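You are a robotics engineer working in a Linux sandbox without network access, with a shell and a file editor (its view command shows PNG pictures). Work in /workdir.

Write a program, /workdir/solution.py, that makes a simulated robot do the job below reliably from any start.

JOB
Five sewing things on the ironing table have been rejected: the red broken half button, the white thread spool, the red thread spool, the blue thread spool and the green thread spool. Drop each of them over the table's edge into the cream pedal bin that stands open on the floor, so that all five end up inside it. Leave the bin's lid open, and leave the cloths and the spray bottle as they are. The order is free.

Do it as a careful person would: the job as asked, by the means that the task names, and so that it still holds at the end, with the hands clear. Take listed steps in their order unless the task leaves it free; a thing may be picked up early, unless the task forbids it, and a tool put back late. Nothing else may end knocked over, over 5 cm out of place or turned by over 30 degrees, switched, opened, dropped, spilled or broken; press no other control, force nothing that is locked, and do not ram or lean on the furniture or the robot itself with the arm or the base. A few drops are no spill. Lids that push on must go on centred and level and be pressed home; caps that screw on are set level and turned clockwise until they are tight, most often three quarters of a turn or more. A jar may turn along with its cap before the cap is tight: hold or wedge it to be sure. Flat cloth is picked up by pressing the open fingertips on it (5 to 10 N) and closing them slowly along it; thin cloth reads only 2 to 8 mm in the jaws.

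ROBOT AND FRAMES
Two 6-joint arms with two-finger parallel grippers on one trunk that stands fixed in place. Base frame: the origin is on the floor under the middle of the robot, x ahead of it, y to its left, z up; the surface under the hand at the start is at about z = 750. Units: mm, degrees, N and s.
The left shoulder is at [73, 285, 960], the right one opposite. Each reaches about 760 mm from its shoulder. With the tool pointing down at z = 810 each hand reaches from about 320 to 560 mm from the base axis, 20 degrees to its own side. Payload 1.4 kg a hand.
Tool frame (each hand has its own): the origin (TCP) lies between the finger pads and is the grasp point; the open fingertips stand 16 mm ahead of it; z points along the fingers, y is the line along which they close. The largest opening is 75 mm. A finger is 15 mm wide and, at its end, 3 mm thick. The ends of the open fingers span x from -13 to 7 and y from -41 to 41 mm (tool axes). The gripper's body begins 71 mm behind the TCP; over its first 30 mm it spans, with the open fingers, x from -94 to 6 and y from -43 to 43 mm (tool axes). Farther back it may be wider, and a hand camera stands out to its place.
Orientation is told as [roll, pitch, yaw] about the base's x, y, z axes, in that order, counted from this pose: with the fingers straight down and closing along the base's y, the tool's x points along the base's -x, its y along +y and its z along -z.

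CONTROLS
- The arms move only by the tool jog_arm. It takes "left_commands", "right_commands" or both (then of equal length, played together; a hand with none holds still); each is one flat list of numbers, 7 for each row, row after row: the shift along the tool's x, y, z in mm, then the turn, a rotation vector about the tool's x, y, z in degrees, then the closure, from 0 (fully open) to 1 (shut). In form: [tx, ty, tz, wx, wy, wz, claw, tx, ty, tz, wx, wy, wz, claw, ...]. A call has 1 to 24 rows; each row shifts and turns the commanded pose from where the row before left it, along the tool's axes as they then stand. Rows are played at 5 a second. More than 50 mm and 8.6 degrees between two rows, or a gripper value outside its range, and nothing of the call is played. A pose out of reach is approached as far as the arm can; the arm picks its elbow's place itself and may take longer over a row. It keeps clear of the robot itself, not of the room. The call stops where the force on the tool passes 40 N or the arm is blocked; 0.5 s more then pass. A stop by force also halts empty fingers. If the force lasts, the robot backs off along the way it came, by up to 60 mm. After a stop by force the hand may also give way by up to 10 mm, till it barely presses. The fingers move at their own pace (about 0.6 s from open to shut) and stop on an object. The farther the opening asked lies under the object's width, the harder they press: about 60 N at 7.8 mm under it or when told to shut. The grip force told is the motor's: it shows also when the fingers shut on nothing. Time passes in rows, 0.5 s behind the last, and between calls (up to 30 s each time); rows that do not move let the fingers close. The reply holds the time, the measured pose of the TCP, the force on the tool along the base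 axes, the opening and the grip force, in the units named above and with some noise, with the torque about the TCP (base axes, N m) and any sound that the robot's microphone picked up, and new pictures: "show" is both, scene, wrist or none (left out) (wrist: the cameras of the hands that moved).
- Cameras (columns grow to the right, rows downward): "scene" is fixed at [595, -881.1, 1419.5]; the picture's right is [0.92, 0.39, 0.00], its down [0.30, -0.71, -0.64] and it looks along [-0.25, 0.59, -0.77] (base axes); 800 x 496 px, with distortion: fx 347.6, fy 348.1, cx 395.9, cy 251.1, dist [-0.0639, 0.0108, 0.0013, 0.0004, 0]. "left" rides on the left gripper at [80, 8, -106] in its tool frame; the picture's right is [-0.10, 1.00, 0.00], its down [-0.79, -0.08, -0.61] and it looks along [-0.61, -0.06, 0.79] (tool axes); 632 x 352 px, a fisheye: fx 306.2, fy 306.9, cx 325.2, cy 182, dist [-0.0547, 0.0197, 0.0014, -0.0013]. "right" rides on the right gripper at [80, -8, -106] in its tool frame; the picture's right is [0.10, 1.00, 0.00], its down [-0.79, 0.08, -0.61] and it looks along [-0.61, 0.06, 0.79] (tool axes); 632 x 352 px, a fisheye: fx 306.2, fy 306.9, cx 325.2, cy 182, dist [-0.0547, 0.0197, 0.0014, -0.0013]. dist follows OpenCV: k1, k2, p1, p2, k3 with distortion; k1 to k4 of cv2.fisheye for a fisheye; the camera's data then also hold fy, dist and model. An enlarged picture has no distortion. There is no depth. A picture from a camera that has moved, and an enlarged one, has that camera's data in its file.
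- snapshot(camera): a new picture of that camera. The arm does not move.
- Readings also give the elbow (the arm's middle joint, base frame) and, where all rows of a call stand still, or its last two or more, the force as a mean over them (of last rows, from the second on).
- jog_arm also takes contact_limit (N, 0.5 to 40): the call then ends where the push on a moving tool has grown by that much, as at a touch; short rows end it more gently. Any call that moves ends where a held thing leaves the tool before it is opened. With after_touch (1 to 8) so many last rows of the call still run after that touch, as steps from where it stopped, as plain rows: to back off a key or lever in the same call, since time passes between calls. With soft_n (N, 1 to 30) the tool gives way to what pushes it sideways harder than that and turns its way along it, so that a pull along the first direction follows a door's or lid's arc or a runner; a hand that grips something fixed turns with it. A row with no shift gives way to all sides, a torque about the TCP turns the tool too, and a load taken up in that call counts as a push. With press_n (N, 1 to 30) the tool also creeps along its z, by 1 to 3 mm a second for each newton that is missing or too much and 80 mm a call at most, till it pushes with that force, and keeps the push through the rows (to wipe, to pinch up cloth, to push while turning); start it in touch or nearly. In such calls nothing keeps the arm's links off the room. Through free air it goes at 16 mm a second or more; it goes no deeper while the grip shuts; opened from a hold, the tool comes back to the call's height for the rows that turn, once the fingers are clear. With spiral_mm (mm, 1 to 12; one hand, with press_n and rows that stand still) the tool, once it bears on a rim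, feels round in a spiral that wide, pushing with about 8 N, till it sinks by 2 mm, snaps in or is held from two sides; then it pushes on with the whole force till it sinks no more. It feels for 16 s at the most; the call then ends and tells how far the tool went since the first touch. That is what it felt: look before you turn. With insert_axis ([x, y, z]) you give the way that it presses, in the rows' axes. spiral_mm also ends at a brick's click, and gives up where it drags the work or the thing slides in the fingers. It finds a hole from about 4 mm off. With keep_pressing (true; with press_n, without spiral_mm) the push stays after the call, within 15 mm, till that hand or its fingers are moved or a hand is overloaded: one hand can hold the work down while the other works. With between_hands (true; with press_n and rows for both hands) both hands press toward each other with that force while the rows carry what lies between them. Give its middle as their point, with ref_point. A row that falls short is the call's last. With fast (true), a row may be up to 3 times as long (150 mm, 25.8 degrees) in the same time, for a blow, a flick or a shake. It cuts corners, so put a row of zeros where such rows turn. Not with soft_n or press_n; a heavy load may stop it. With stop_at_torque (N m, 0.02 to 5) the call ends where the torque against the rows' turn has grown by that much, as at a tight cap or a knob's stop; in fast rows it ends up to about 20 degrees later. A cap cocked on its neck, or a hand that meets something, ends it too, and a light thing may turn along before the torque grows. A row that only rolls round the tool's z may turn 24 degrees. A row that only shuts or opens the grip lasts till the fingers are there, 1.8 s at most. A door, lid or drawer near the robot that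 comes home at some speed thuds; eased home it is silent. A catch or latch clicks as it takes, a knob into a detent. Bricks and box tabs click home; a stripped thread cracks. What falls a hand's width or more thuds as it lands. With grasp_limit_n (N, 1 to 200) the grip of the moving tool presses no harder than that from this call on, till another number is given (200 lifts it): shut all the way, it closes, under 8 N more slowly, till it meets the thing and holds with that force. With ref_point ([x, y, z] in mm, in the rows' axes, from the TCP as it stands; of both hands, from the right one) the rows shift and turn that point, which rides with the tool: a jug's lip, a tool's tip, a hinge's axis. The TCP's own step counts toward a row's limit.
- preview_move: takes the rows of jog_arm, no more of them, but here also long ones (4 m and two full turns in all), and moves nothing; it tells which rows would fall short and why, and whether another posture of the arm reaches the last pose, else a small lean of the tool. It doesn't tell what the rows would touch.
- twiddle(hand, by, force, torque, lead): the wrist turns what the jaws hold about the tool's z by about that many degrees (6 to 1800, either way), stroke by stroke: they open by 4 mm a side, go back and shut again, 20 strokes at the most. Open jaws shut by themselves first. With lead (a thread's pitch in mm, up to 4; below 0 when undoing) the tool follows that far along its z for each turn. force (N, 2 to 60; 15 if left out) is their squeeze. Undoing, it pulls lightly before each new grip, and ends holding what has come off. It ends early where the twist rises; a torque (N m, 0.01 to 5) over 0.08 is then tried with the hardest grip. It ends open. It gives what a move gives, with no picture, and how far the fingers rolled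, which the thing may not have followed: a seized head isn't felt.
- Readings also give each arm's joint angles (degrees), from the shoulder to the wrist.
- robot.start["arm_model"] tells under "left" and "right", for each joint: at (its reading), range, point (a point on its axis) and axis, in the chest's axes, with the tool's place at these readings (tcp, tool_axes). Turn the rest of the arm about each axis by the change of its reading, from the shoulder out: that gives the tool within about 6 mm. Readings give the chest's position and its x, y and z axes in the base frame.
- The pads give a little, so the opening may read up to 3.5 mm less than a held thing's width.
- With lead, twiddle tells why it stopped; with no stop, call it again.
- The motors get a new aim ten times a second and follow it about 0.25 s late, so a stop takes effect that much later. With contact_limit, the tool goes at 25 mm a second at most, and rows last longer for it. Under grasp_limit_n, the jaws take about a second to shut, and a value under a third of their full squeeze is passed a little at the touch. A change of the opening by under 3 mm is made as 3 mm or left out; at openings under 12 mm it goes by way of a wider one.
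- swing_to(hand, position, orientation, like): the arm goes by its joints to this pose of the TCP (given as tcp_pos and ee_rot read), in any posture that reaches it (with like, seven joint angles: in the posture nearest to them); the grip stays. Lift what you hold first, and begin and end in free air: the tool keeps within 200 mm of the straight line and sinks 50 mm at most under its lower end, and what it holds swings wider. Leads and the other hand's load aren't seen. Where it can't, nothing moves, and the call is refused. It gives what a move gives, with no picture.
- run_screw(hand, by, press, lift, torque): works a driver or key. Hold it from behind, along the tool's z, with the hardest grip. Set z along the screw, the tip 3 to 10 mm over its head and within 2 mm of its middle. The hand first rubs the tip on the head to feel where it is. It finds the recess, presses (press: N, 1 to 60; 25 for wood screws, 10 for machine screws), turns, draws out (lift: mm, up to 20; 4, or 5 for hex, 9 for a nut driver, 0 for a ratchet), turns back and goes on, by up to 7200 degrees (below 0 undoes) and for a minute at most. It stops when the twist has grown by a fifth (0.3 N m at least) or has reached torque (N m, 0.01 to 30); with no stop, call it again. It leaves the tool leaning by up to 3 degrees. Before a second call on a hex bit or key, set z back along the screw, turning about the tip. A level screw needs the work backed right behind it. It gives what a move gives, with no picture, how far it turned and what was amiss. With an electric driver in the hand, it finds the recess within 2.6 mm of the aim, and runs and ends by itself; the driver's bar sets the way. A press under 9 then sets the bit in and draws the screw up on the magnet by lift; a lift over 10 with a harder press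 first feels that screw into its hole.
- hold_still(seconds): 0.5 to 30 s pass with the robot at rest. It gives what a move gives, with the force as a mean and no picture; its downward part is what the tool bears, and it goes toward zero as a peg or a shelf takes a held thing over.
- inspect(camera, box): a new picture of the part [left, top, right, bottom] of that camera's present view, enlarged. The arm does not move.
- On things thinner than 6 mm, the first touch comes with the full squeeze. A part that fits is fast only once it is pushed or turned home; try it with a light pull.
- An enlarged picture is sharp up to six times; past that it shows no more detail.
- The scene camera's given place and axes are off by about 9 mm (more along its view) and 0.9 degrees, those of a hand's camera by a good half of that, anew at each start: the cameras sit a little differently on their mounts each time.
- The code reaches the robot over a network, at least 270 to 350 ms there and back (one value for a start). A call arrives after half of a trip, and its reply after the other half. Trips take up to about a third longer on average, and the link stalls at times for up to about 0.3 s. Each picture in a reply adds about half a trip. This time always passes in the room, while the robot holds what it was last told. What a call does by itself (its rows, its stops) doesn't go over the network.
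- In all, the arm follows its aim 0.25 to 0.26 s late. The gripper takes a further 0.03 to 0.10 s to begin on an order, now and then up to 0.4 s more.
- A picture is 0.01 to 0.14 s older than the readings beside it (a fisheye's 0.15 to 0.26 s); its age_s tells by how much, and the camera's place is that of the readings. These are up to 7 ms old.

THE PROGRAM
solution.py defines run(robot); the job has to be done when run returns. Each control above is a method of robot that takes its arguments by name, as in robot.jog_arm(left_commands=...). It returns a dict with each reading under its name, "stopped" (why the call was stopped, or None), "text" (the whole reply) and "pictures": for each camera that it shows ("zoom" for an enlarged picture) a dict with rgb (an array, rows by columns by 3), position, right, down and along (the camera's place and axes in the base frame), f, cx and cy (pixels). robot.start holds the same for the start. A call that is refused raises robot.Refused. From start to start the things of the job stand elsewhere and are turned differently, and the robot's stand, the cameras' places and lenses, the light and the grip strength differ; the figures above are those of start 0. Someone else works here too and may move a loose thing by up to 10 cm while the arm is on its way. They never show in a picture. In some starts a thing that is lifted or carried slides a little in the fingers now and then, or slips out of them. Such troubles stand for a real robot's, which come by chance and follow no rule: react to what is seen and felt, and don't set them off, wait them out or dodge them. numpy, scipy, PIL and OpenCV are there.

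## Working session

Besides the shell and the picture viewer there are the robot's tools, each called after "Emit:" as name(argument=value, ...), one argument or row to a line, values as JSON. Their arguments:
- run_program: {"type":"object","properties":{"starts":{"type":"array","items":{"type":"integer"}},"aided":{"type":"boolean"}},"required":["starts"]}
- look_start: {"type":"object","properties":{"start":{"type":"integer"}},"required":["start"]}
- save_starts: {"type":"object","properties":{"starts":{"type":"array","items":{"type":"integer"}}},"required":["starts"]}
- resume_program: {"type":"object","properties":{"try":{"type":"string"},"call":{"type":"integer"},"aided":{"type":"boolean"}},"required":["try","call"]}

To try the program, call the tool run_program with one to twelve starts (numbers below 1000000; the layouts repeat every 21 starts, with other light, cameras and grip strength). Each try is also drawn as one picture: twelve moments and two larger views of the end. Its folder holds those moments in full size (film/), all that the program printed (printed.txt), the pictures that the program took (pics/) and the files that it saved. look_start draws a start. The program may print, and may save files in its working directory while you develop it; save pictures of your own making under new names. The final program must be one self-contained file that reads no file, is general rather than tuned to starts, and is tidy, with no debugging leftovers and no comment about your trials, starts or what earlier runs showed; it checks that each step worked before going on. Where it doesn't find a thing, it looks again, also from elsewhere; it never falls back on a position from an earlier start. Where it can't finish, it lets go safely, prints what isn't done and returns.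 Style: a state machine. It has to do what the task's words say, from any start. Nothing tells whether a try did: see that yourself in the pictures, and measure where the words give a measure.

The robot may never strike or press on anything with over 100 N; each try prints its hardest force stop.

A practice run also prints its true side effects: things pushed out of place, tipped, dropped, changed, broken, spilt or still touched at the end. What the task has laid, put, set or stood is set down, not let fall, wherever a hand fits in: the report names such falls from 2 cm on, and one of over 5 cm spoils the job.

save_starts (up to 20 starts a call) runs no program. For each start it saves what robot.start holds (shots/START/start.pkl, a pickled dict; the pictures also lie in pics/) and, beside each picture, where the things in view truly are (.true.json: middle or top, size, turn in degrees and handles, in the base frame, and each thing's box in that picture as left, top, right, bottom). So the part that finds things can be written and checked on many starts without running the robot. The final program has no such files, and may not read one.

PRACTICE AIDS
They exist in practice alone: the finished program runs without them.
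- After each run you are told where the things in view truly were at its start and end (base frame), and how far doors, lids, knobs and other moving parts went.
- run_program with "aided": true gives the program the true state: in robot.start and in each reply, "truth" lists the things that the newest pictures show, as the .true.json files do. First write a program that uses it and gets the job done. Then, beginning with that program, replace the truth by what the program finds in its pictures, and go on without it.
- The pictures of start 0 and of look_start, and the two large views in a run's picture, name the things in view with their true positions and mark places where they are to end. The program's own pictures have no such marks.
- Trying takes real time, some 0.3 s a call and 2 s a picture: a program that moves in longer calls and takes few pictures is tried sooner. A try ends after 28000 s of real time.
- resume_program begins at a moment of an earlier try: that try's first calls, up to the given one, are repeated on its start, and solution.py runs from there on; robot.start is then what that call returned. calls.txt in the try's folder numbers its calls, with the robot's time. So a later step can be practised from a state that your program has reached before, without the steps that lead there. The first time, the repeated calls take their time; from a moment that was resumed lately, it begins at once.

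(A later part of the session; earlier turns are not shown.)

View /workdir/start0/pics/000_scene.png

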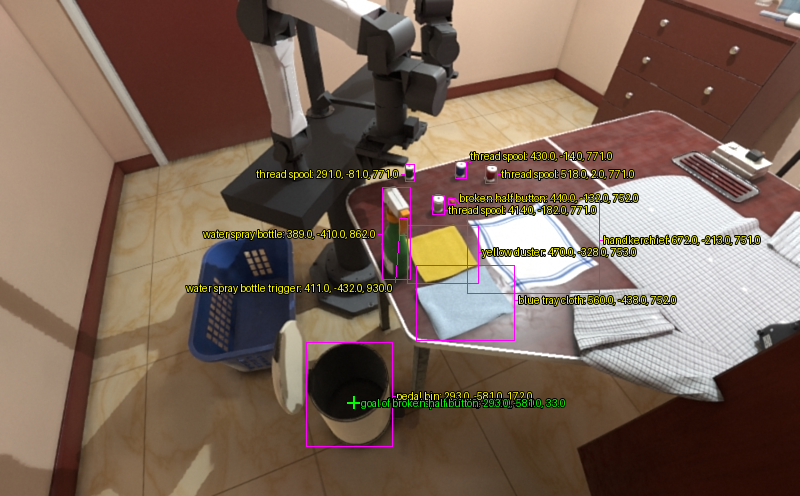

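View /workdir/start0/pics/000_right.png

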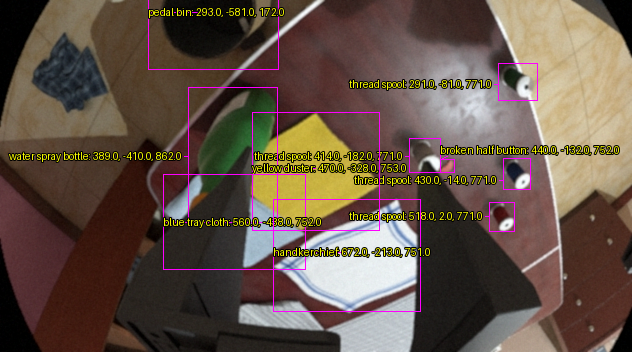

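```bash
cd /workdir && cat dev/x2.py dev/p1.py dev/summ.py && python3 dev/summ.py && ls runs/*/ runs/*/pics && cat runs/004_start10/printed.txt | head -60
```

```text
def run(robot):
    x=X(robot); sc=robot.start['pictures']['scene']
    try:
        x.go([300,330,1000],pose(0),'left')
        x.go([240,-420,1000],pose(-30)); x.go([220,-620,900],pose(-60)); 
        P=np.array([250,-660,830])
        for yaw in (0,-90,-170):
            x.go(P,pose(yaw)); x.zoom('scene',boxof(sc,P+x.R()@[-20,0,-130],130),tag=f'g{yaw}')
            x.zoom('scene',boxof(sc,P+x.R()@[-20,0,-30],65),tag=f'f{yaw}')
            if yaw!=-170:
                x.grip(0.62); x.zoom('scene',boxof(sc,P+x.R()@[-20,0,-30],65),tag=f'c{yaw}'); x.grip(0)
        x.go([220,-600,900],pose(-60,-25)); x.snap('right'); x.zoom('right',[200,100,470,220],tag='tips')
        x.zoom('right',[220,120,280,180],tag='tipL'); x.zoom('right',[400,130,460,190],tag='tipR')
        x.grip(0.5); x.snap('right'); x.zoom('right',[260,110,410,210])
        x.grip(1); x.snap('right'); x.zoom('right',[300,120,380,200]); x.grip(0)
        x.go([220,-600,750],pose(-60,-20)); x.snap('right')
        x.go([200,-500,900],pose(-45,-15)); x.snap('right')
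        x.snap('scene')
    finally: x.save()
import sys,json,time,pickle
exec(open('src/10_head.py').read()+open('src/20_plan.py').read())
np.set_printoptions(precision=0,suppress=True,linewidth=200)
def gap(sp,poses,posts):
    room,ac,ar=solve_arm(poses)
    hand=poses[...,None,:3]+sp.balls[:,:3]@np.swapaxes(tool_axes(poses),-1,-2)
    c=np.concatenate([hand,ac],-2); r=np.r_[sp.balls[:,3],ar]
    return min((p.distance(c)-r).min() for p in posts)
for i in (0,1,3,4,5,7,9,11,13,14,15,19):
    th=json.load(open(f'shots/{i}/pics/000_scene.true.json'))['things']
    S=[np.array(t['centre']) for t in th if 'spool' in t['name']]
    b=[t for t in th if t['name']=='water spray bottle'][0]; B=np.array(b['centre'])+6*heading(b['yaw'])
    bn=np.array([t for t in th if t['name']=='pedal bin'][0]['centre']); bp=bottle_posts(B,b['yaw']+180)
    sp=Space(bp,28,[0,0,15,15])
    c=poses_at(np.r_[bn[:2],810],[0],np.arange(-30,21,5.)); k=sp.choose(c[:,None],np.abs(c[:,4]-15)/20+np.abs(c[:,5]-bearing(bn-SHOULDER))/200); drop=c[k]
    print('==',i,'drop',drop,'gap',round(gap(sp,drop[None],bp)))
    S.sort(key=lambda s:level_distance(s,B))
    for j,s in enumerate(S[:2]):
        posts=bp+[Post(o,14,750,793,25) for o in S[j+1:]]
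        sp=Space(posts,50,floor=753)
        c=poses_at(np.r_[s[:2],779],np.arange(-21,22,7),np.arange(-50,31,5.))
        st=np.stack([backed_off(c,h) for h in(0,25,50,75)]+[shifted(c,30*UP)],1)
        k=sp.choose(st,(c[:,4]/30)**2+(c[:,3]/12)**2+np.abs(c[:,5]-bearing(s-SHOULDER))/200)
        if k is None: print('   none',s); continue
        g=c[k]; t=time.time()
        sp2=Space(posts,28,[0,0,15,15]); r=sp2.route(shifted(g,32*UP),drop)
        print('  ',g,'gap',round(gap(sp,st[k],bp)),round(sp.judge(st[k])[1].max(),2),'route',None if r is None else (round(gap(sp2,sp2._along(r,30),bp)),round(float(sp2.judge(sp2._along(r,30))[1].max()),2),r[1:-1].round().astype(int).tolist()),round(time.time()-t,1))
import pickle, json, sys, glob, os
for i in sorted(int(d) for d in os.listdir('shots')):
    s=pickle.load(open(f'shots/{i}/start.pkl','rb'))
    th={}
    L=[]
    for c in ('scene','left','right'):
        for t in json.load(open(f'shots/{i}/pics/000_{c}.true.json'))['things']:
            k=(t['name'],tuple(t['centre']))
            th.setdefault(k,[t,''])[1]+=c[0]
    print('==',i,'L',s['left_tcp_pos'],'R',s['right_tcp_pos'],'cam',s['pictures']['scene']['position'],s['pictures']['scene']['along'], s['chest position'])
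    for k,(t,cs) in sorted(th.items()):
        if 'trigger' in k[0]: continue
        if i>20 and k[0] not in('pedal bin','broken half button'): continue
        print('   ',k[0],t['centre'],t.get('size'),t.get('yaw'),t.get('tilt'),cs)
== 0 L [273.3, 16.4, 950.5] R [302.4, -326.5, 980.3] cam [ 595.  -881.1 1419.5] [-0.2455  0.5875 -0.7711] [0.2, -0.0, 960.0]
    blue tray cloth [560.0, -438.0, 752.0] None None None slr
    broken half button [440.0, -132.0, 752.0] [22.0, 14.0, 3.0] -34.0 0 slr
    handkerchief [672.0, -213.0, 751.0] None None None slr
    pedal bin [293.0, -581.0, 172.0] [250.0, 250.0, 345.0] 116.0 0 slr
    thread spool [291.0, -81.0, 771.0] [28.0, 28.0, 43.0] 99.0 0 slr
    thread spool [414.0, -182.0, 771.0] [28.0, 28.0, 43.0] 175.0 0 slr
    thread spool [430.0, -14.0, 771.0] [28.0, 28.0, 43.0] -165.0 0 slr
    thread spool [518.0, 2.0, 771.0] [28.0, 28.0, 43.0] -89.0 0 slr
    water spray bottle [389.0, -410.0, 862.0] [99.0, 52.0, 225.0] 135.0 0 slr
    yellow duster [470.0, -328.0, 753.0] None None None slr
== 1 L [274.0, -7.5, 950.7] R [264.8, -291.5, 983.6] cam [1052.9 -773.8 1245.1] [-0.7082  0.4629 -0.5331] [0.0, -0.0, 960.1]
    blue tray cloth [596.0, -474.0, 752.0] None None None slr
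    broken half button [436.0, -160.0, 752.0] [22.0, 14.0, 3.0] -48.0 0 slr
    pedal bin [230.0, -646.0, 172.0] [250.0, 250.0, 345.0] -128.0 0 slr
    thread spool [356.0, -96.0, 771.0] [28.0, 28.0, 43.0] 70.0 0 slr
    thread spool [381.0, -296.0, 771.0] [28.0, 28.0, 43.0] 2.0 0 slr
    thread spool [488.0, -113.0, 771.0] [28.0, 28.0, 43.0] 53.0 0 slr
    thread spool [600.0, -47.0, 771.0] [28.0, 28.0, 43.0] -7.0 0 slr
    water spray bottle [424.0, -445.0, 862.0] [99.0, 52.0, 225.0] 135.0 0 slr
    yellow duster [505.0, -363.0, 753.0] None None None slr
== 2 L [273.5, -7.7, 951.0] R [255.2, -394.0, 974.3] cam [ -149.3 -1045.7  1346.8] [ 0.4396  0.6166 -0.6531] [0.0, 0.0, 960.0]
    blue tray cloth [596.0, -474.0, 752.0] None None None slr
    broken half button [395.0, -165.0, 752.0] [22.0, 14.0, 3.0] -47.0 0 slr
    pedal bin [281.0, -623.0, 172.0] [250.0, 250.0, 345.0] -98.0 0 slr
    thread spool [267.0, -330.0, 771.0] [28.0, 28.0, 43.0] 100.0 0 slr
    thread spool [325.0, -269.0, 771.0] [28.0, 28.0, 43.0] 156.0 0 slr
    thread spool [390.0, -308.0, 771.0] [28.0, 28.0, 43.0] 68.0 0 slr
    thread spool [399.0, -61.0, 771.0] [28.0, 28.0, 43.0] 56.0 0 slr
    water spray bottle [424.0, -445.0, 862.0] [99.0, 52.0, 225.0] 135.0 0 slr
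    yellow duster [505.0, -363.0, 753.0] None None None slr
== 3 L [273.0, -16.3, 951.0] R [241.7, -310.3, 972.3] cam [  -25.7 -1060.1  1143.9] [ 0.2365  0.8063 -0.5421] [0.0, 0.1, 960.1]
    blue tray cloth [560.0, -367.0, 752.0] None None None slr
    broken half button [282.0, -16.0, 752.0] [22.0, 14.0, 3.0] -79.0 0 slr
    pedal bin [296.0, -477.0, 172.0] [250.0, 250.0, 345.0] -81.0 0 slr
    thread spool [245.0, -110.0, 771.0] [28.0, 28.0, 43.0] -55.0 0 slr
    thread spool [311.0, -71.0, 771.0] [28.0, 28.0, 43.0] 28.0 0 slr
    thread spool [318.0, -197.0, 771.0] [28.0, 28.0, 43.0] -73.0 0 slr
    thread spool [467.0, -114.0, 771.0] [28.0, 28.0, 43.0] 95.0 0 slr
    water spray bottle [389.0, -339.0, 862.0] [99.0, 52.0, 225.0] 135.0 0 slr
    yellow duster [470.0, -257.0, 753.0] None None None slr
== 4 L [272.0, -8.7, 951.1] R [317.9, -401.7, 974.5] cam [ 862.9 -529.3 1402.5] [-0.6185  0.2891 -0.7307] [-0.1, 0.1, 960.1]
    blue tray cloth [631.0, -438.0, 752.0] None None None slr
    broken half button [495.0, -109.0, 752.0] [22.0, 14.0, 3.0] -40.0 0 slr
    pedal bin [368.0, -523.0, 172.0] [250.0, 250.0, 345.0] -140.0 0 slr
    thread spool [397.0, -126.0, 771.0] [28.0, 28.0, 43.0] -10.0 0 slr
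    thread spool [421.0, -240.0, 771.0] [28.0, 28.0, 43.0] 58.0 0 slr
    thread spool [449.0, -289.0, 771.0] [28.0, 28.0, 43.0] -48.0 0 slr
    thread spool [504.0, -162.0, 771.0] [28.0, 28.0, 43.0] 179.0 0 slr
    water spray bottle [460.0, -410.0, 862.0] [99.0, 52.0, 225.0] 135.0 0 slr
    yellow duster [541.0, -328.0, 753.0] None None None slr
== 5 L [267.7, -46.5, 973.3] R [283.3, -320.6, 1018.9] cam [ 835.8 -520.6 1434.9] [-0.6311  0.273  -0.7261] [-0.1, 0.1, 960.0]
    blue tray cloth [560.0, -438.0, 752.0] None None None slr
    broken half button [410.0, -18.0, 752.0] [22.0, 14.0, 3.0] 112.0 0 slr
    pedal bin [281.0, -614.0, 172.0] [250.0, 250.0, 345.0] 43.0 0 slr
    thread spool [278.0, -148.0, 771.0] [28.0, 28.0, 43.0] -159.0 0 slr
    thread spool [296.0, -276.0, 771.0] [28.0, 28.0, 43.0] -103.0 0 slr
    thread spool [426.0, -229.0, 771.0] [28.0, 28.0, 43.0] -120.0 0 slr
    thread spool [496.0, -90.0, 771.0] [28.0, 28.0, 43.0] -143.0 0 slr
    water spray bottle [389.0, -410.0, 862.0] [99.0, 52.0, 225.0] 135.0 0 slr
    yellow duster [470.0, -328.0, 753.0] None None None slr
== 6 L [274.0, 1.2, 950.6] R [287.7, -270.6, 1024.0] cam [ 966.1 -639.1 1302.1] [-0.6965  0.3535 -0.6244] [0.0, 0.0, 960.1]
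    broken half button [413.0, -40.0, 752.0] [22.0, 14.0, 3.0] -170.0 0 slr
    pedal bin [282.0, -612.0, 172.0] [250.0, 250.0, 345.0] 143.0 0 slr
    thread spool [438.0, -289.0, 771.0] [28.0, 28.0, 43.0] 17.0 0 slr
    thread spool [477.0, -52.0, 771.0] [28.0, 28.0, 43.0] 31.0 0 slr
    thread spool [513.0, -111.0, 771.0] [28.0, 28.0, 43.0] 11.0 0 slr
    thread spool [576.0, -145.0, 771.0] [28.0, 28.0, 43.0] -17.0 0 slr
    water spray bottle [424.0, -445.0, 862.0] [99.0, 52.0, 225.0] 135.0 0 slr
    yellow duster [505.0, -363.0, 753.0] None None None slr
== 7 L [273.3, -13.4, 951.2] R [280.1, -422.8, 948.7] cam [ 965.2 -597.8 1333. ] [-0.7541  0.208  -0.6229] [-0.1, -0.1, 960.1]
    blue tray cloth [560.0, -509.0, 752.0] None None None slr
    broken half button [329.0, -94.0, 752.0] [22.0, 14.0, 3.0] 45.0 0 slr
    pedal bin [277.0, -669.0, 172.0] [250.0, 250.0, 345.0] 58.0 0 slr
    thread spool [305.0, -156.0, 771.0] [28.0, 28.0, 43.0] -75.0 0 slr
    thread spool [317.0, -337.0, 771.0] [28.0, 28.0, 43.0] 63.0 0 slr
    thread spool [327.0, -391.0, 771.0] [28.0, 28.0, 43.0] -133.0 0 slr
    thread spool [341.0, -262.0, 771.0] [28.0, 28.0, 43.0] 74.0 0 slr
    water spray bottle [389.0, -481.0, 862.0] [99.0, 52.0, 225.0] 135.0 0 slr
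    yellow duster [470.0, -399.0, 753.0] None None None slr
== 8 L [273.5, -3.5, 950.8] R [313.5, -331.6, 1017.8] cam [ 898.9 -795.8 1259.9] [-0.6152  0.4964 -0.6125] [0.0, 0.1, 960.0]
    blue tray cloth [560.0, -438.0, 752.0] None None None slr
    broken half button [396.0, -151.0, 752.0] [22.0, 14.0, 3.0] -93.0 0 slr
    pedal bin [296.0, -607.0, 172.0] [250.0, 250.0, 345.0] 35.0 0 slr
    thread spool [228.0, -206.0, 771.0] [28.0, 28.0, 43.0] -41.0 0 slr
    thread spool [293.0, -194.0, 771.0] [28.0, 28.0, 43.0] 137.0 0 slr
    thread spool [346.0, -232.0, 771.0] [28.0, 28.0, 43.0] -24.0 0 slr
    thread spool [514.0, -118.0, 771.0] [28.0, 28.0, 43.0] 90.0 0 slr
    water spray bottle [389.0, -410.0, 862.0] [99.0, 52.0, 225.0] 135.0 0 slr
    yellow duster [470.0, -328.0, 753.0] None None None slr
== 9 L [271.3, -22.3, 951.4] R [311.3, -361.7, 971.3] cam [ -130.4 -1000.6  1276.9] [ 0.3525  0.6805 -0.6424] [0.1, -0.3, 960.1]
    blue tray cloth [525.0, -474.0, 752.0] None None None slr
    broken half button [265.0, -162.0, 752.0] [22.0, 14.0, 3.0] 49.0 0 slr
    handkerchief [637.0, -248.0, 751.0] None None None slr
    pedal bin [260.0, -590.0, 172.0] [250.0, 250.0, 345.0] 148.0 0 slr
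    thread spool [232.0, -136.0, 771.0] [28.0, 28.0, 43.0] 81.0 0 slr
    thread spool [276.0, -393.0, 771.0] [28.0, 28.0, 43.0] 129.0 0 slr
    thread spool [299.0, -192.0, 771.0] [28.0, 28.0, 43.0] 52.0 0 slr
    thread spool [421.0, -203.0, 771.0] [28.0, 28.0, 43.0] -161.0 0 slr
    water spray bottle [354.0, -445.0, 862.0] [99.0, 52.0, 225.0] 135.0 0 slr
    yellow duster [434.0, -363.0, 753.0] None None None slr
== 10 L [272.7, -9.6, 951.3] R [258.2, -344.2, 999.8] cam [  339.1 -1176.7  1112.1] [-0.0712  0.8434 -0.5326] [0.1, 0.0, 959.9]
    blue tray cloth [560.0, -438.0, 752.0] None None None slr
    broken half button [361.0, -57.0, 752.0] [22.0, 14.0, 3.0] 58.0 0 slr
    pedal bin [278.0, -585.0, 172.0] [250.0, 250.0, 345.0] -55.0 0 slr
    thread spool [263.0, -126.0, 771.0] [28.0, 28.0, 43.0] -101.0 0 slr
    thread spool [283.0, -255.0, 771.0] [28.0, 28.0, 43.0] 115.0 0 slr
    thread spool [292.0, -70.0, 771.0] [28.0, 28.0, 43.0] -66.0 0 slr
    thread spool [479.0, -56.0, 771.0] [28.0, 28.0, 43.0] 7.0 0 slr
    water spray bottle [389.0, -410.0, 862.0] [99.0, 52.0, 225.0] 135.0 0 slr
    yellow duster [470.0, -328.0, 753.0] None None None slr
== 11 L [273.8, -7.1, 950.8] R [260.4, -295.8, 997.6] cam [  -27.6 -1007.3  1276.2] [ 0.2915  0.6858 -0.6668] [-0.2, 0.1, 960.0]
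    blue tray cloth [560.0, -438.0, 752.0] None None None slr
    broken half button [248.0, -154.0, 752.0] [22.0, 14.0, 3.0] 27.0 0 slr
    pedal bin [277.0, -539.0, 172.0] [250.0, 250.0, 345.0] 70.0 0 slr
    thread spool [221.0, -230.0, 771.0] [28.0, 28.0, 43.0] -170.0 0 slr
    thread spool [265.0, -293.0, 771.0] [28.0, 28.0, 43.0] -45.0 0 slr
    thread spool [337.0, -282.0, 771.0] [28.0, 28.0, 43.0] 166.0 0 slr
    thread spool [375.0, -189.0, 771.0] [28.0, 28.0, 43.0] -62.0 0 slr
    water spray bottle [389.0, -410.0, 862.0] [99.0, 52.0, 225.0] 135.0 0 slr
    yellow duster [470.0, -328.0, 753.0] None None None slr
== 12 L [271.4, -23.5, 951.7] R [246.9, -379.3, 948.9] cam [ 685.1 -840.9 1411.8] [-0.4298  0.5155 -0.7413] [-0.2, 0.1, 960.1]
    blue tray cloth [525.0, -474.0, 752.0] None None None slr
    broken half button [350.0, -15.0, 752.0] [22.0, 14.0, 3.0] -52.0 0 slr
    pedal bin [233.0, -643.0, 172.0] [250.0, 250.0, 345.0] -23.0 0 slr
    thread spool [320.0, -58.0, 771.0] [28.0, 28.0, 43.0] -100.0 0 slr
    thread spool [351.0, -295.0, 771.0] [28.0, 28.0, 43.0] -30.0 0 slr
    thread spool [374.0, -139.0, 771.0] [28.0, 28.0, 43.0] 126.0 0 slr
    thread spool [401.0, -46.0, 771.0] [28.0, 28.0, 43.0] -143.0 0 slr
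    water spray bottle [354.0, -445.0, 862.0] [99.0, 52.0, 225.0] 135.0 0 slr
    yellow duster [434.0, -363.0, 753.0] None None None slr
== 13 L [270.7, -19.2, 951.6] R [296.5, -383.5, 1003.2] cam [1061.3 -718.3 1134.1] [-0.7737  0.4445 -0.4515] [0.1, 0.0, 960.0]
    blue tray cloth [596.0, -403.0, 752.0] None None None slr
    broken half button [421.0, -82.0, 752.0] [22.0, 14.0, 3.0] 1.0 0 slr
    pedal bin [310.0, -554.0, 172.0] [250.0, 250.0, 345.0] 134.0 0 slr
    thread spool [351.0, -181.0, 771.0] [28.0, 28.0, 43.0] 159.0 0 slr
    thread spool [429.0, -147.0, 771.0] [28.0, 28.0, 43.0] 58.0 0 slr
    thread spool [430.0, -218.0, 771.0] [28.0, 28.0, 43.0] 153.0 0 slr
    thread spool [469.0, 6.0, 771.0] [28.0, 28.0, 43.0] 176.0 0 slr
    water spray bottle [424.0, -375.0, 862.0] [99.0, 52.0, 225.0] 135.0 0 slr
    yellow duster [505.0, -293.0, 753.0] None None None slr
== 14 L [268.7, -43.1, 952.0] R [266.6, -400.2, 1004.4] cam [ 944.6 -733.2 1316. ] [-0.6779  0.3879 -0.6245] [0.0, -0.1, 960.0]
    blue tray cloth [560.0, -509.0, 752.0] None None None slr
    broken half button [361.0, -224.0, 752.0] [22.0, 14.0, 3.0] -68.0 0 slr
    pedal bin [312.0, -588.0, 172.0] [250.0, 250.0, 345.0] 31.0 0 slr
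    thread spool [241.0, -274.0, 771.0] [28.0, 28.0, 43.0] 168.0 0 slr
    thread spool [331.0, -274.0, 771.0] [28.0, 28.0, 43.0] -142.0 0 slr
    thread spool [339.0, -389.0, 771.0] [28.0, 28.0, 43.0] 145.0 0 slr
    thread spool [448.0, -149.0, 771.0] [28.0, 28.0, 43.0] -128.0 0 slr
    water spray bottle [389.0, -481.0, 862.0] [99.0, 52.0, 225.0] 135.0 0 slr
    yellow duster [470.0, -399.0, 753.0] None None None slr
== 15 L [274.0, -1.1, 971.2] R [246.1, -369.7, 997.1] cam [-330.4 -790.1 1362.1] [ 0.5826  0.4655 -0.6662] [0.1, -0.1, 959.9]
    blue tray cloth [596.0, -473.0, 752.0] None None None slr
    broken half button [282.0, -284.0, 752.0] [22.0, 14.0, 3.0] -176.0 0 slr
    pedal bin [283.0, -642.0, 172.0] [250.0, 250.0, 345.0] -31.0 0 slr
    thread spool [286.0, -155.0, 771.0] [28.0, 28.0, 43.0] -114.0 0 slr
    thread spool [316.0, -210.0, 771.0] [28.0, 28.0, 43.0] 42.0 0 slr
    thread spool [388.0, -322.0, 771.0] [28.0, 28.0, 43.0] -171.0 0 slr
    thread spool [444.0, -168.0, 771.0] [28.0, 28.0, 43.0] 21.0 0 slr
    water spray bottle [424.0, -445.0, 862.0] [99.0, 52.0, 225.0] 135.0 0 slr
    yellow duster [505.0, -363.0, 753.0] None None None slr
== 16 L [316.6, 347.8, 948.7] R [278.7, -329.0, 1026.5] cam [ 791.8 -658.9 1518.3] [-0.459   0.4005 -0.793 ] [-0.0, 0.1, 960.0]
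    blue tray cloth [596.0, -403.0, 752.0] None None None slr
    broken half button [314.0, -144.0, 752.0] [22.0, 14.0, 3.0] 18.0 0 slr
    pedal bin [270.0, -569.0, 172.0] [250.0, 250.0, 345.0] -90.0 0 slr
    thread spool [366.0, -219.0, 771.0] [28.0, 28.0, 43.0] -48.0 0 slr
    thread spool [409.0, -155.0, 771.0] [28.0, 28.0, 43.0] 77.0 0 slr
    thread spool [485.0, -172.0, 771.0] [28.0, 28.0, 43.0] 127.0 0 slr
    thread spool [531.0, -35.0, 771.0] [28.0, 28.0, 43.0] -165.0 0 slr
    water spray bottle [424.0, -375.0, 862.0] [99.0, 52.0, 225.0] 135.0 0 slr
    yellow duster [505.0, -293.0, 753.0] None None None slr
== 17 L [272.9, 23.1, 950.5] R [296.9, -320.7, 993.2] cam [ 769.6 -867.2 1378. ] [-0.3855  0.5815 -0.7164] [0.0, 0.0, 960.0]
    blue tray cloth [560.0, -438.0, 752.0] None None None slr
    broken half button [417.0, 35.0, 752.0] [22.0, 14.0, 3.0] -142.0 0 slr
    pedal bin [300.0, -585.0, 172.0] [250.0, 250.0, 345.0] -96.0 0 slr
    thread spool [315.0, -126.0, 771.0] [28.0, 28.0, 43.0] -14.0 0 slr
    thread spool [402.0, -244.0, 771.0] [28.0, 28.0, 43.0] 157.0 0 slr
    thread spool [455.0, -27.0, 771.0] [28.0, 28.0, 43.0] 48.0 0 slr
    thread spool [579.0, -36.0, 771.0] [28.0, 28.0, 43.0] -59.0 0 slr
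    water spray bottle [389.0, -410.0, 862.0] [99.0, 52.0, 225.0] 135.0 0 slr
    yellow duster [470.0, -328.0, 753.0] None None None slr
== 18 L [270.0, -32.6, 951.6] R [241.5, -311.3, 948.2] cam [ 536.2  535.1 1155.3] [-0.3263 -0.8497 -0.4142] [0.1, 0.1, 960.1]
    blue tray cloth [560.0, -438.0, 752.0] None None None slr
    broken half button [324.0, -101.0, 752.0] [22.0, 14.0, 3.0] 32.0 0 slr
    pedal bin [285.0, -561.0, 172.0] [250.0, 250.0, 345.0] 105.0 0 slr
    thread spool [310.0, -206.0, 771.0] [28.0, 28.0, 43.0] -131.0 0 slr
    thread spool [327.0, -143.0, 771.0] [28.0, 28.0, 43.0] -168.0 0 slr
    thread spool [414.0, -53.0, 771.0] [28.0, 28.0, 43.0] -97.0 0 slr
    thread spool [506.0, -37.0, 771.0] [28.0, 28.0, 43.0] -177.0 0 slr
    water spray bottle [389.0, -410.0, 862.0] [99.0, 52.0, 225.0] 135.0 0 slr
    yellow duster [470.0, -328.0, 753.0] None None None slr
== 19 L [358.8, 162.6, 950.0] R [316.1, -97.5, 949.6] cam [1145.2   48.4 1292. ] [-0.7721 -0.1737 -0.6112] [0.1, -0.1, 960.0]
    blue tray cloth [706.0, -14.0, 752.0] None None None slr
    broken half button [378.0, 190.0, 752.0] [22.0, 14.0, 3.0] 168.0 0 slr
    handkerchief [626.0, 224.0, 751.0] None None None slr
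    pedal bin [583.0, -255.0, 172.0] [250.0, 250.0, 345.0] -103.0 0 slr
    thread spool [285.0, 150.0, 771.0] [28.0, 28.0, 43.0] 115.0 0 slr
    thread spool [383.0, 6.0, 771.0] [28.0, 28.0, 43.0] -130.0 0 slr
    thread spool [386.0, 163.0, 771.0] [28.0, 28.0, 43.0] 162.0 0 slr
    thread spool [465.0, 18.0, 771.0] [28.0, 28.0, 43.0] -124.0 0 slr
    water spray bottle [565.0, -115.0, 862.0] [99.0, 52.0, 225.0] 180.0 0 slr
    yellow duster [564.0, 0.0, 753.0] None None None slr
== 20 L [269.5, -36.5, 952.0] R [297.6, -353.2, 974.5] cam [ 299.3  501.6 1204.3] [-0.0064 -0.8801 -0.4747] [-0.0, -0.0, 959.9]
    blue tray cloth [560.0, -438.0, 752.0] None None None slr
    broken half button [414.0, -181.0, 752.0] [22.0, 14.0, 3.0] -156.0 0 slr
    pedal bin [281.0, -619.0, 172.0] [250.0, 250.0, 345.0] 139.0 0 slr
    thread spool [269.0, -141.0, 771.0] [28.0, 28.0, 43.0] -75.0 0 slr
    thread spool [328.0, -226.0, 771.0] [28.0, 28.0, 43.0] 87.0 0 slr
    thread spool [346.0, -132.0, 771.0] [28.0, 28.0, 43.0] -41.0 0 slr
    thread spool [465.0, -64.0, 771.0] [28.0, 28.0, 43.0] -52.0 0 slr
    water spray bottle [389.0, -410.0, 862.0] [99.0, 52.0, 225.0] 135.0 0 slr
    yellow duster [470.0, -328.0, 753.0] None None None slr
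== 21 L [273.5, -8.7, 951.1] R [287.0, -270.4, 1021.3] cam [ 942.9 -826.8 1235.4] [-0.6223  0.5379 -0.5686] [-0.0, 0.1, 960.0]
    broken half button [440.0, -132.0, 752.0] [22.0, 14.0, 3.0] -34.0 0 slr
    pedal bin [293.0, -581.0, 172.0] [250.0, 250.0, 345.0] 116.0 0 slr
== 22 L [268.6, -42.3, 951.8] R [292.4, -445.3, 1004.6] cam [ 914.  -626.1 1447.4] [-0.5889  0.3735 -0.7167] [-0.0, 0.2, 960.0]
    broken half button [436.0, -160.0, 752.0] [22.0, 14.0, 3.0] -48.0 0 slr
    pedal bin [230.0, -646.0, 172.0] [250.0, 250.0, 345.0] -128.0 0 slr
== 23 L [270.0, -34.2, 952.0] R [216.5, -328.2, 1016.8] cam [ 901.  -474.3 1472.2] [-0.6688  0.1651 -0.7249] [-0.2, 0.0, 960.0]
    broken half button [395.0, -165.0, 752.0] [22.0, 14.0, 3.0] -47.0 0 slr
    pedal bin [281.0, -623.0, 172.0] [250.0, 250.0, 345.0] -98.0 0 slr
== 24 L [268.4, -44.6, 952.1] R [315.0, -385.4, 949.4] cam [ 470.1  575.2 1108.6] [-0.3156 -0.8694 -0.3803] [-0.2, 0.1, 960.0]
    broken half button [282.0, -16.0, 752.0] [22.0, 14.0, 3.0] -79.0 0 slr
    pedal bin [296.0, -477.0, 172.0] [250.0, 250.0, 345.0] -81.0 0 slr
== 25 L [273.8, -2.9, 951.0] R [304.2, -352.2, 949.4] cam [-321.3 -683.7 1234.2] [ 0.6906  0.4383 -0.5753] [-0.0, 0.1, 959.9]
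    broken half button [495.0, -109.0, 752.0] [22.0, 14.0, 3.0] -40.0 0 slr
    pedal bin [368.0, -523.0, 172.0] [250.0, 250.0, 345.0] -140.0 0 slr
== 26 L [271.1, -23.5, 951.4] R [267.3, -322.0, 1010.3] cam [ 950.9 -791.7 1699.9] [-0.5262  0.3931 -0.7541] [-0.1, 0.0, 959.8]
    broken half button [410.0, -18.0, 752.0] [22.0, 14.0, 3.0] 112.0 0 slr
    pedal bin [281.0, -614.0, 172.0] [250.0, 250.0, 345.0] 43.0 0 slr
== 28 L [273.5, -9.1, 950.7] R [266.0, -289.9, 985.9] cam [  107.1 -1258.   1205. ] [ 0.113   0.799  -0.5906] [-0.0, 0.0, 960.2]
    broken half button [329.0, -94.0, 752.0] [22.0, 14.0, 3.0] 45.0 0 slr
    pedal bin [277.0, -669.0, 172.0] [250.0, 250.0, 345.0] 58.0 0 slr
== 29 L [268.1, -42.2, 972.7] R [269.4, -386.2, 949.1] cam [ 959.7 -654.  1287.3] [-0.7172  0.359  -0.5973] [0.1, 0.1, 959.9]
    broken half button [396.0, -151.0, 752.0] [22.0, 14.0, 3.0] -93.0 0 slr
    pedal bin [296.0, -607.0, 172.0] [250.0, 250.0, 345.0] 35.0 0 slr
== 30 L [273.4, -11.3, 974.3] R [259.6, -297.3, 949.3] cam [ -226.4 -1184.4  1560.9] [ 0.3253  0.6416 -0.6946] [-0.1, -0.2, 960.0]
    broken half button [265.0, -162.0, 752.0] [22.0, 14.0, 3.0] 49.0 0 slr
    pedal bin [260.0, -590.0, 172.0] [250.0, 250.0, 345.0] 148.0 0 slr
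== 31 L [271.1, -25.5, 951.1] R [307.9, -455.7, 949.4] cam [ 861.7 -500.8 1417.4] [-0.6596  0.262  -0.7045] [0.1, 0.1, 960.1]
    broken half button [361.0, -57.0, 752.0] [22.0, 14.0, 3.0] 58.0 0 slr
    pedal bin [278.0, -585.0, 172.0] [250.0, 250.0, 345.0] -55.0 0 slr
== 32 L [269.4, -35.2, 952.3] R [304.7, -350.1, 949.1] cam [  -19.9 -1050.4  1244.6] [ 0.2302  0.7423 -0.6293] [-0.0, 0.1, 960.0]
    broken half button [248.0, -154.0, 752.0] [22.0, 14.0, 3.0] 27.0 0 slr
    pedal bin [276.0, -540.0, 172.0] [250.0, 250.0, 345.0] 70.0 0 slr
== 33 L [314.9, 346.9, 946.5] R [287.9, -368.5, 949.3] cam [  813.6 -1823.6  1520.5] [-0.3161  0.8043 -0.5032] [-0.1, 0.1, 960.1]
    broken half button [350.0, -15.0, 752.0] [22.0, 14.0, 3.0] -52.0 0 slr
    pedal bin [233.0, -643.0, 172.0] [250.0, 250.0, 345.0] -23.0 0 slr
== 34 L [273.4, -0.9, 951.0] R [257.6, -296.7, 981.0] cam [ 916.  -625.7 1354.3] [-0.6229  0.3991 -0.6728] [0.0, -0.0, 960.1]
    broken half button [421.0, -82.0, 752.0] [22.0, 14.0, 3.0] 1.0 0 slr
    pedal bin [310.0, -554.0, 172.0] [250.0, 250.0, 345.0] 134.0 0 slr
== 35 L [273.6, -10.1, 971.5] R [327.8, -348.0, 949.6] cam [-342.2 -841.  1739.5] [ 0.4857  0.3824 -0.7861] [0.1, 0.1, 960.1]
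    broken half button [361.0, -224.0, 752.0] [22.0, 14.0, 3.0] -68.0 0 slr
    pedal bin [312.0, -588.0, 172.0] [250.0, 250.0, 345.0] 31.0 0 slr
== 36 L [274.1, 0.1, 951.0] R [276.9, -347.3, 949.0] cam [ 933.8 -687.3 1302.5] [-0.7281  0.3144 -0.6091] [0.3, 0.1, 960.0]
    broken half button [282.0, -284.0, 752.0] [22.0, 14.0, 3.0] -176.0 0 slr
    pedal bin [283.0, -642.0, 172.0] [250.0, 250.0, 345.0] -31.0 0 slr
== 37 L [268.7, -24.9, 949.3] R [264.1, -292.0, 948.4] cam [ 945.5 -625.2 1354.3] [-0.6613  0.3665 -0.6545] [-0.0, 0.1, 960.0]
    broken half button [314.0, -144.0, 752.0] [22.0, 14.0, 3.0] 18.0 0 slr
    pedal bin [269.0, -569.0, 172.0] [250.0, 250.0, 345.0] -90.0 0 slr
== 38 L [272.3, 30.2, 950.5] R [332.2, -306.9, 949.4] cam [ 887.  -518.7 1477.6] [-0.5901  0.2875 -0.7544] [-0.0, 0.1, 959.9]
    broken half button [417.0, 35.0, 752.0] [22.0, 14.0, 3.0] -142.0 0 slr
    pedal bin [300.0, -585.0, 172.0] [250.0, 250.0, 345.0] -96.0 0 slr
== 39 L [271.3, -35.9, 951.6] R [272.1, -285.6, 1020.8] cam [    6.1 -1118.7  1160.6] [ 0.2729  0.7827 -0.5594] [0.2, 0.0, 960.0]
    broken half button [324.0, -101.0, 752.0] [22.0, 14.0, 3.0] 32.0 0 slr
    pedal bin [285.0, -561.0, 172.0] [250.0, 250.0, 345.0] 105.0 0 slr
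runs/003_start0/:
calls.txt
film
film.png
log.pkl
pics
printed.txt
solution.py

runs/003_start0/pics:
000_left.json
000_left.png
000_right.json
000_right.png
000_scene.json
000_scene.png
009_right.json
009_right.png
010_zoom.json
010_zoom.png
011_zoom.json
011_zoom.png
034_right.json
034_right.png
038_right.json
038_right.png
041_right.json
041_right.png
045_right.json
045_right.png
049_right.json
049_right.png
052_right.json
052_right.png
056_right.json
056_right.png
058_right.json
058_right.png
059_scene.json
059_scene.png

runs/004_start10/:
calls.txt
film
film.png
log.pkl
pics
printed.txt
solution.py

runs/004_start10/pics:
000_left.json
000_left.png
000_right.json
000_right.png
000_scene.json
000_scene.png
006_zoom.json
006_zoom.png
007_zoom.json
007_zoom.png
010_zoom.json
010_zoom.png
014_zoom.json
014_zoom.png
015_zoom.json
015_zoom.png
017_zoom.json
017_zoom.png
021_zoom.json
021_zoom.png
022_zoom.json
022_zoom.png
024_right.json
024_right.png
025_zoom.json
025_zoom.png
026_zoom.json
026_zoom.png
028_zoom.json
028_zoom.png
030_right.json
030_right.png
031_zoom.json
031_zoom.png
033_right.json
033_right.png
034_zoom.json
034_zoom.png
038_right.json
038_right.png
041_right.json
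041_right.png
042_scene.json
042_scene.png
  aim [ 300.  330. 1000.] [0. 0. 0.]
go t 2.5 [300.0, 327.2, 998.0] [0.6, 0.0, 0.2] F [-3.3, -0.2, -2.4] w 75.0 0.1 q [-5.2, 2.9, 0.0, 97.6, 79.5, 90.6, -5.0] None
  aim [ 240. -420. 1000.] [  0.   0. -30.]
go t 4.2 [238.9, -418.1, 998.5] [0.2, 0.1, -29.4] F [-2.2, 1.0, -2.2] w 75.0 0.0 q [-32.9, -2.8, 0.0, 103.1, 79.8, 89.8, -3.5] None
  aim [ 220. -620.  900.] [  0.   0. -60.]
go t 6.2 [219.4, -616.7, 904.7] [-0.2, -0.1, -59.7] F [-3.5, 6.6, -1.5] w 75.0 0.1 q [-62.8, 29.5, 0.0, 84.5, 65.9, 90.2, -3.1] None
  aim [ 250. -660.  830.] [0. 0. 0.]
go t 8.9 [249.8, -662.3, 834.5] [-0.8, -0.3, -0.7] F [-1.9, 3.3, 1.3] w 75.0 0.1 q [-57.2, 40.4, 0.0, 83.2, 55.5, 90.2, -56.5] None
grip t 11.4 [249.4, -661.8, 832.7] [-0.5, -0.2, -0.6] F [-0.7, 1.8, -0.3] w 28.4 0.1 q [-57.2, 40.7, 0.0, 83.3, 55.5, 90.1, -56.6] None
grip t 13.4 [249.4, -662.0, 832.7] [-0.5, -0.2, -0.4] F [0.7, -1.3, 1.0] w 75.0 0.1 q [-57.2, 40.7, 0.0, 83.3, 55.5, 90.1, -56.8] None
  aim [ 250. -660.  830.] [  0.   0. -90.]
go t 16.6 [248.1, -658.5, 825.4] [-0.3, 0.6, -89.6] F [1.7, -3.8, 0.1] w 75.0 0.0 q [-64.9, 45.5, 0.0, 76.8, 58.5, 90.0, 24.7] None
grip t 19.1 [248.0, -659.0, 825.0] [-0.4, 0.4, -89.8] F [1.3, -3.5, 0.1] w 28.4 0.1 q [-64.9, 45.4, 0.0, 76.9, 58.2, 90.2, 24.9] None
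grip t 21.1 [247.8, -658.8, 825.1] [-0.3, 0.5, -89.8] F [1.3, -1.8, -1.1] w 75.0 0.0 q [-65.0, 45.4, 0.0, 76.9, 58.3, 90.0, 24.8] None
  aim [ 250. -660.  830.] [   0.    0. -170.]
go t 24.2 [249.2, -659.2, 826.2] [-0.8, -0.2, -169.7] F [-0.9, 0.3, -0.6] w 75.0 0.0 q [-68.3, 35.0, 0.0, 94.6, 51.3, 90.0, 101.4] None
  aim [ 220. -600.  900.] [  0.  25. -60.]
go t 28.3 [227.1, -615.4, 883.2] [-4.4, 18.5, -89.3] F [-2.9, 5.7, -0.8] w 75.0 0.1 q [-66.2, 49.8, 0.0, 61.7, 87.3, 86.9, 22.0] None
grip t 31.9 [227.2, -615.5, 883.3] [-4.4, 18.4, -89.3] F [0.5, -0.1, 0.8] w 38.1 0.0 q [-66.1, 49.8, 0.0, 61.7, 87.3, 86.9, 22.0] None
grip t 34.2 [227.1, -615.5, 883.2] [-4.4, 18.4, -89.3] F [-0.8, 0.4, 0.4] w 0.0 38.5 q [-66.1, 49.8, 0.0, 61.7, 87.3, 87.0, 21.9] None
grip t 36.7 [227.0, -615.7, 882.7] [-4.5, 18.4, -89.2] F [0.2, 0.9, 0.0] w 75.0 0.1 q [-66.1, 49.9, 0.0, 61.6, 87.3, 87.0, 21.9] None
  aim [ 220. -600.  750.] [  0.  20. -60.]
go t 38.3 [215.7, -632.6, 738.6] [-4.2, 13.6, -88.6] F [-1.4, 0.8, 1.3] w 75.0 0.0 q [-67.7, 60.3, 0.0, 74.5, 59.4, 89.1, 20.3] None
  aim [ 200. -500.  900.] [  0.  15. -45.]
go t 40.7 [254.2, -517.9, 864.7] [-5.4, 10.7, -73.4] F [3.5, -3.7, -0.9] w 75.0 0.0 q [-51.0, 29.3, 0.0, 97.5, 65.2, 91.0, 22.1] None
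```

```bash
cd /workdir && cat dev/mont.py && cat runs/003_start0/printed.txt | head -70 && python3 dev/mont.py view/a.png 3 1 runs/003_start0/pics/0{09,34,38,41,45,49,52,56,58}_right.png
```

```text
import sys, cv2, numpy as np
def mont(files, out, cols, scale=1.0, labels=None):
    ims=[]
    for k,f in enumerate(files):
        im=cv2.imread(f) if isinstance(f,str) else f.copy()
        im=cv2.resize(im,None,fx=scale,fy=scale,interpolation=cv2.INTER_AREA if scale<1 else cv2.INTER_CUBIC)
        if labels: 
            cv2.putText(im,str(labels[k]),(4,18),0,0.6,(0,0,0),3); cv2.putText(im,str(labels[k]),(4,18),0,0.6,(0,255,255),1)
        ims.append(im)
    h=max(i.shape[0] for i in ims); w=max(i.shape[1] for i in ims)
    rows=(len(ims)+cols-1)//cols
    M=np.zeros((rows*h,cols*w,3),np.uint8)
    for k,im in enumerate(ims):
        M[(k//cols)*h:(k//cols)*h+im.shape[0],(k%cols)*w:(k%cols)*w+im.shape[1]]=im
    cv2.imwrite(out,M)
if __name__=='__main__':
    out,cols,scale=sys.argv[1],int(sys.argv[2]),float(sys.argv[3])
    fs=sys.argv[4:]
    mont(fs,out,cols,scale,[f.replace('/pics','').replace('.png','')[-22:] for f in fs])
start t 0.0 [302.4, -326.5, 980.3] [0.3, -0.2, 0.6] F [-0.2, -0.2, -0.2] w 74.9 0.0 q [-5.4, 3.2, 0.0, 101.3, 75.4, 89.7, -6.0] None
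zero t 0.9 [302.4, -326.3, 980.3] [0.3, -0.2, 0.6] F [0.0, 0.1, 0.3] w 74.9 0.0 q [-5.3, 3.2, 0.0, 101.3, 75.4, 89.7, -6.0] None
zero t 1.9 [302.4, -326.3, 980.3] [0.3, -0.2, 0.6] F [0.4, 0.0, 0.1] w 74.9 0.1 q [-5.3, 3.2, 0.0, 101.3, 75.4, 89.7, -6.0] None
zero t 2.9 [302.4, -326.3, 980.3] [0.3, -0.2, 0.6] F [0.0, 0.1, -0.3] w 74.9 0.1 q [-5.3, 3.2, 0.0, 101.3, 75.4, 89.7, -6.0] None
time: 2.9
left_tcp_pos: [273.3, 16.4, 950.5]
left_ee_rot: [-0.1, -0.5, -0.1]
left_force: [-0.2, 0.5, 0.4]
left_mean force: [0.43, 0.16, 0.42]
left_ft_torque: [0.01, -0.01, 0.0]
left_grip_width: 74.9
left_grip_force: 0.0
left_joint angles: [47.9, 24.5, 0.0, 81.4, 73.8, 90.3, 47.8]
left_elbow: [146.9, 204.0, 1200.0]
right_tcp_pos: [302.4, -326.3, 980.3]
right_ee_rot: [0.3, -0.2, 0.6]
right_force: [0.0, 0.1, -0.3]
right_mean force: [0.14, 0.39, -0.04]
right_ft_torque: [0.01, -0.01, -0.01]
right_grip_width: 74.9
right_grip_force: 0.1
right_joint angles: [-5.3, 3.2, 0.0, 101.3, 75.4, 89.7, -6.0]
right_elbow: [94.0, -302.8, 1224.0]
right joints allow a turn about the tool's z of: [130.0, -120.0]
chest position: [0.2, -0.0, 960.0]
chest axes: [[1.0, 0.0, 0.0], [0.0, 1.0, 0.0], [0.0, 0.0, 1.0]]
dict_keys(['stopped', 'text', 'time', 'left_tcp_pos', 'left_ee_rot', 'left_force', 'left_mean force', 'left_ft_torque', 'left_grip_width', 'left_grip_force', 'left_joint angles', 'left_elbow', 'right_tcp_pos', 'right_ee_rot', 'right_force', 'right_mean force', 'right_ft_torque', 'right_grip_width', 'right_grip_force', 'right_joint angles', 'right_elbow', "right joints allow a turn about the tool's z of", 'chest position', 'chest axes', 'truth', 'pictures'])
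  aim [ 300.  330. 1000.] [0. 0. 0.]
go t 5.3 [300.2, 330.0, 998.8] [0.7, -0.4, 0.1] F [-0.5, -0.9, -0.5] w 74.9 0.1 q [-5.6, 2.6, 0.0, 97.6, 79.4, 90.6, -5.6] None
  aim [ 300. -200. 1000.] [0. 0. 0.]
go t 6.9 [299.2, -200.1, 1000.0] [0.3, -0.1, 0.3] F [-5.1, -2.2, -3.0] w 74.9 0.0 q [19.3, 6.0, 0.0, 93.6, 80.1, 89.7, 19.1] None
zero t 7.9 [299.2, -199.6, 1000.0] [0.4, -0.1, 0.2] F [-3.6, -1.6, -2.1] w 74.9 0.0 q [19.4, 6.0, 0.0, 93.6, 80.1, 89.7, 19.2] None
zero t 8.9 [299.2, -199.6, 1000.0] [0.4, -0.2, 0.2] F [-2.3, -2.1, -1.2] w 74.9 0.0 q [19.4, 6.0, 0.0, 93.6, 80.1, 89.7, 19.2] None
taken
dict_keys(['stopped', 'text', 'taken', 'truth', 'pictures'])
2.15 times; it has an f, cx and cy of its own
{'position': array([ 219.4, -208.5, 1106.8]), 'right': array([-0.1,  1. ,  0. ]), 'down': array([0.8, 0.1, 0.6]), 'along': array([ 0.6,  0.1, -0.8]), 'f': 656.8, 'cx': 316.4, 'cy': 474.1, 'age_s': 0.221, 'rgb': (632, 632, 3)}
[2, 0, 0] t 11.4 [299.3, -199.2, 1000.3] [0.4, -0.2, 0.2] F [0.8, -0.5, 0.6] w 74.9 0.0 q [19.4, 6.0, 0.0, 93.6, 80.1, 89.7, 19.2] None
[2, 0, 0] t 12.4 [298.6, -199.5, 999.8] [0.4, -0.1, 0.2] F [2.8, 0.2, 1.3] w 74.9 0.1 q [19.4, 6.0, 0.0, 93.7, 80.1, 89.7, 19.2] None
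[2, 0, 0] t 13.4 [296.3, -199.1, 999.0] [0.3, 0.2, 0.2] F [4.7, 0.6, 2.5] w 74.9 0.1 q [19.6, 5.8, 0.0, 94.2, 80.1, 89.7, 19.4] None
[-2, 0, 0] t 14.4 [296.3, -199.3, 998.9] [0.3, 0.2, 0.2] F [1.6, 0.2, 0.5] w 74.9 0.1 q [19.6, 5.8, 0.0, 94.2, 80.1, 89.7, 19.4] None
[-2, 0, 0] t 15.4 [296.4, -199.4, 998.9] [0.3, 0.2, 0.1] F [-1.4, -1.6, -1.5] w 74.9 0.0 q [19.6, 5.9, 0.0, 94.2, 80.1, 89.7, 19.4] None
[-2, 0, 0] t 16.4 [297.3, -199.6, 999.0] [0.3, 0.1, 0.1] F [-3.3, -0.9, -0.1] w 74.9 0.0 q [19.5, 5.9, 0.0, 94.1, 80.0, 89.7, 19.4] None
[0, 0, 2] t 17.5 [297.5, -199.6, 999.0] [0.3, 0.0, 0.1] F [-1.7, -1.6, -1.3] w 74.9 0.1 q [19.5, 5.9, 0.0, 94.1, 80.0, 89.7, 19.4] None
[0, 0, 2] t 18.5 [299.0, -198.5, 998.8] [0.4, -0.3, 0.1] F [1.9, 0.6, 2.7] w 74.9 0.1 q [19.5, 5.9, 0.0, 94.1, 79.5, 89.7, 19.4] None
[0, 0, 2] t 19.5 [299.7, -199.2, 996.9] [0.5, -0.4, 0.0] F [-0.9, 0.7, 1.2] w 74.9 0.1 q [19.4, 5.9, 0.0, 94.5, 79.1, 89.7, 19.4] None
[0, 0, -2] t 20.5 [298.9, -199.1, 997.0] [0.4, -0.2, 0.1] F [-2.3, -0.3, -1.7] w 74.9 0.0 q [19.5, 5.9, 0.0, 94.5, 79.3, 89.7, 19.4] None
[0, 0, -2] t 21.5 [298.6, -199.8, 997.1] [0.4, -0.1, 0.0] F [-2.6, -1.1, -2.6] w 74.9 0.0 q [19.4, 5.9, 0.0, 94.5, 79.4, 89.7, 19.4] None
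[0, 0, -2] t 22.5 [298.7, -199.8, 999.1] [0.4, -0.1, 0.0] F [-3.3, -0.8, -2.0] w 74.9 0.0 q [19.3, 5.9, 0.0, 94.0, 79.8, 89.7, 19.4] None
[0, 2, 0] t 23.5 [298.9, -198.3, 999.6] [0.4, -0.1, 0.1] F [-5.4, -3.5, -3.7] w 74.9 0.0 q [19.6, 6.1, 0.0, 93.7, 80.0, 89.7, 19.5] None
[0, 2, 0] t 24.6 [298.8, -197.5, 999.7] [0.4, -0.1, 0.1] F [-2.3, -1.7, -1.2] w 74.9 0.1 q [19.8, 6.1, 0.0, 93.7, 80.0, 89.7, 19.6] None
[0, -2, 0] t 25.6 [298.8, -198.3, 999.6] [0.4, -0.1, 0.0] F [-3.0, -1.8, -1.7] w 74.9 0.1 q [19.6, 6.1, 0.0, 93.7, 80.0, 89.7, 19.6] None
[0, -2, 0] t 26.6 [299.2, -198.9, 999.6] [0.4, -0.1, -0.1] F [-1.6, 0.5, -1.1] w 74.9 0.0 q [19.5, 6.1, 0.0, 93.7, 80.0, 89.7, 19.5] None
  aim [ 400. -130.  900.] [ 0.  0. 30.]
go t 28.3 [402.0, -134.6, 900.9] [-0.2, -0.1, 29.4] F [-0.3, -0.5, 0.0] w 74.9 0.0 q [26.3, 35.5, 0.0, 75.9, 68.5, 90.2, -3.1] None
zero t 29.3 [402.0, -134.5, 900.8] [-0.2, -0.1, 29.4] F [-2.5, -1.3, -0.9] w 74.9 0.0 q [26.3, 35.5, 0.0, 75.9, 68.5, 90.2, -3.1] None
  aim [ 400. -130.  850.] [ 0.  0. 30.]
go t 31.0 [402.9, -128.3, 854.2] [-0.2, -0.4, 30.2] F [1.4, -0.7, 2.3] w 74.9 0.0 q [27.0, 38.4, 0.0, 82.0, 59.2, 90.2, -3.2] None
zero t 32.0 [402.8, -128.4, 854.2] [-0.2, -0.4, 30.2] F [1.3, 0.0, 1.2] w 74.9 0.1 q [27.0, 38.4, 0.0, 82.0, 59.2, 90.2, -3.2] None
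  aim [450. -80. 870.] [  0. -20.  30.]
go t 34.0 [447.0, -82.4, 860.9] [-0.2, -18.4, 30.8] F [7.5, 3.9, -0.7] w 74.9 0.0 q [29.4, 34.4, 0.0, 86.7, 40.5, 89.8, -1.3] None
zero t 35.0 [446.9, -82.3, 860.7] [-0.3, -18.4, 30.8] F [3.5, 1.8, 0.2] w 74.9 0.0 q [29.4, 34.4, 0.0, 86.7, 40.5, 89.8, -1.3] None
  aim [ 380. -100.  870.] [  0.   0. -30.]
go t 37.9 [379.2, -95.0, 867.2] [0.6, -0.2, -29.8] F [2.7, 1.3, 0.5] w 74.9 0.1 q [27.1, 31.7, 0.0, 89.8, 57.9, 89.9, 56.9] None
zero t 38.9 [379.2, -95.1, 867.2] [0.5, -0.2, -29.8] F [4.0, 2.7, 0.6] w 74.9 0.1 q [27.1, 31.7, 0.0, 89.8, 57.9, 89.9, 56.9] None
  aim [ 380. -100.  870.] [ 0.  0. 70.]
go t 42.7 [379.6, -101.8, 870.5] [0.4, 0.2, 68.8] F [4.9, 2.9, -0.3] w 74.9 0.0 q [35.4, 34.7, 0.0, 84.4, 61.3, 89.8, -33.4] None
zero t 43.8 [379.4, -101.8, 870.5] [0.4, 0.2, 68.8] F [4.9, 2.4, -0.2] w 74.9 0.1 q [35.4, 34.7, 0.0, 84.4, 61.3, 89.7, -33.4] None
  aim [ 300. -250. 1020.] [0. 0. 0.]
go t 46.8 [299.7, -253.3, 1017.4] [0.1, 0.1, 1.5] F [0.2, 0.1, -2.5] w 74.9 0.0 q [9.5, 3.9, 0.0, 92.0, 84.1, 89.9, 8.0] None
```

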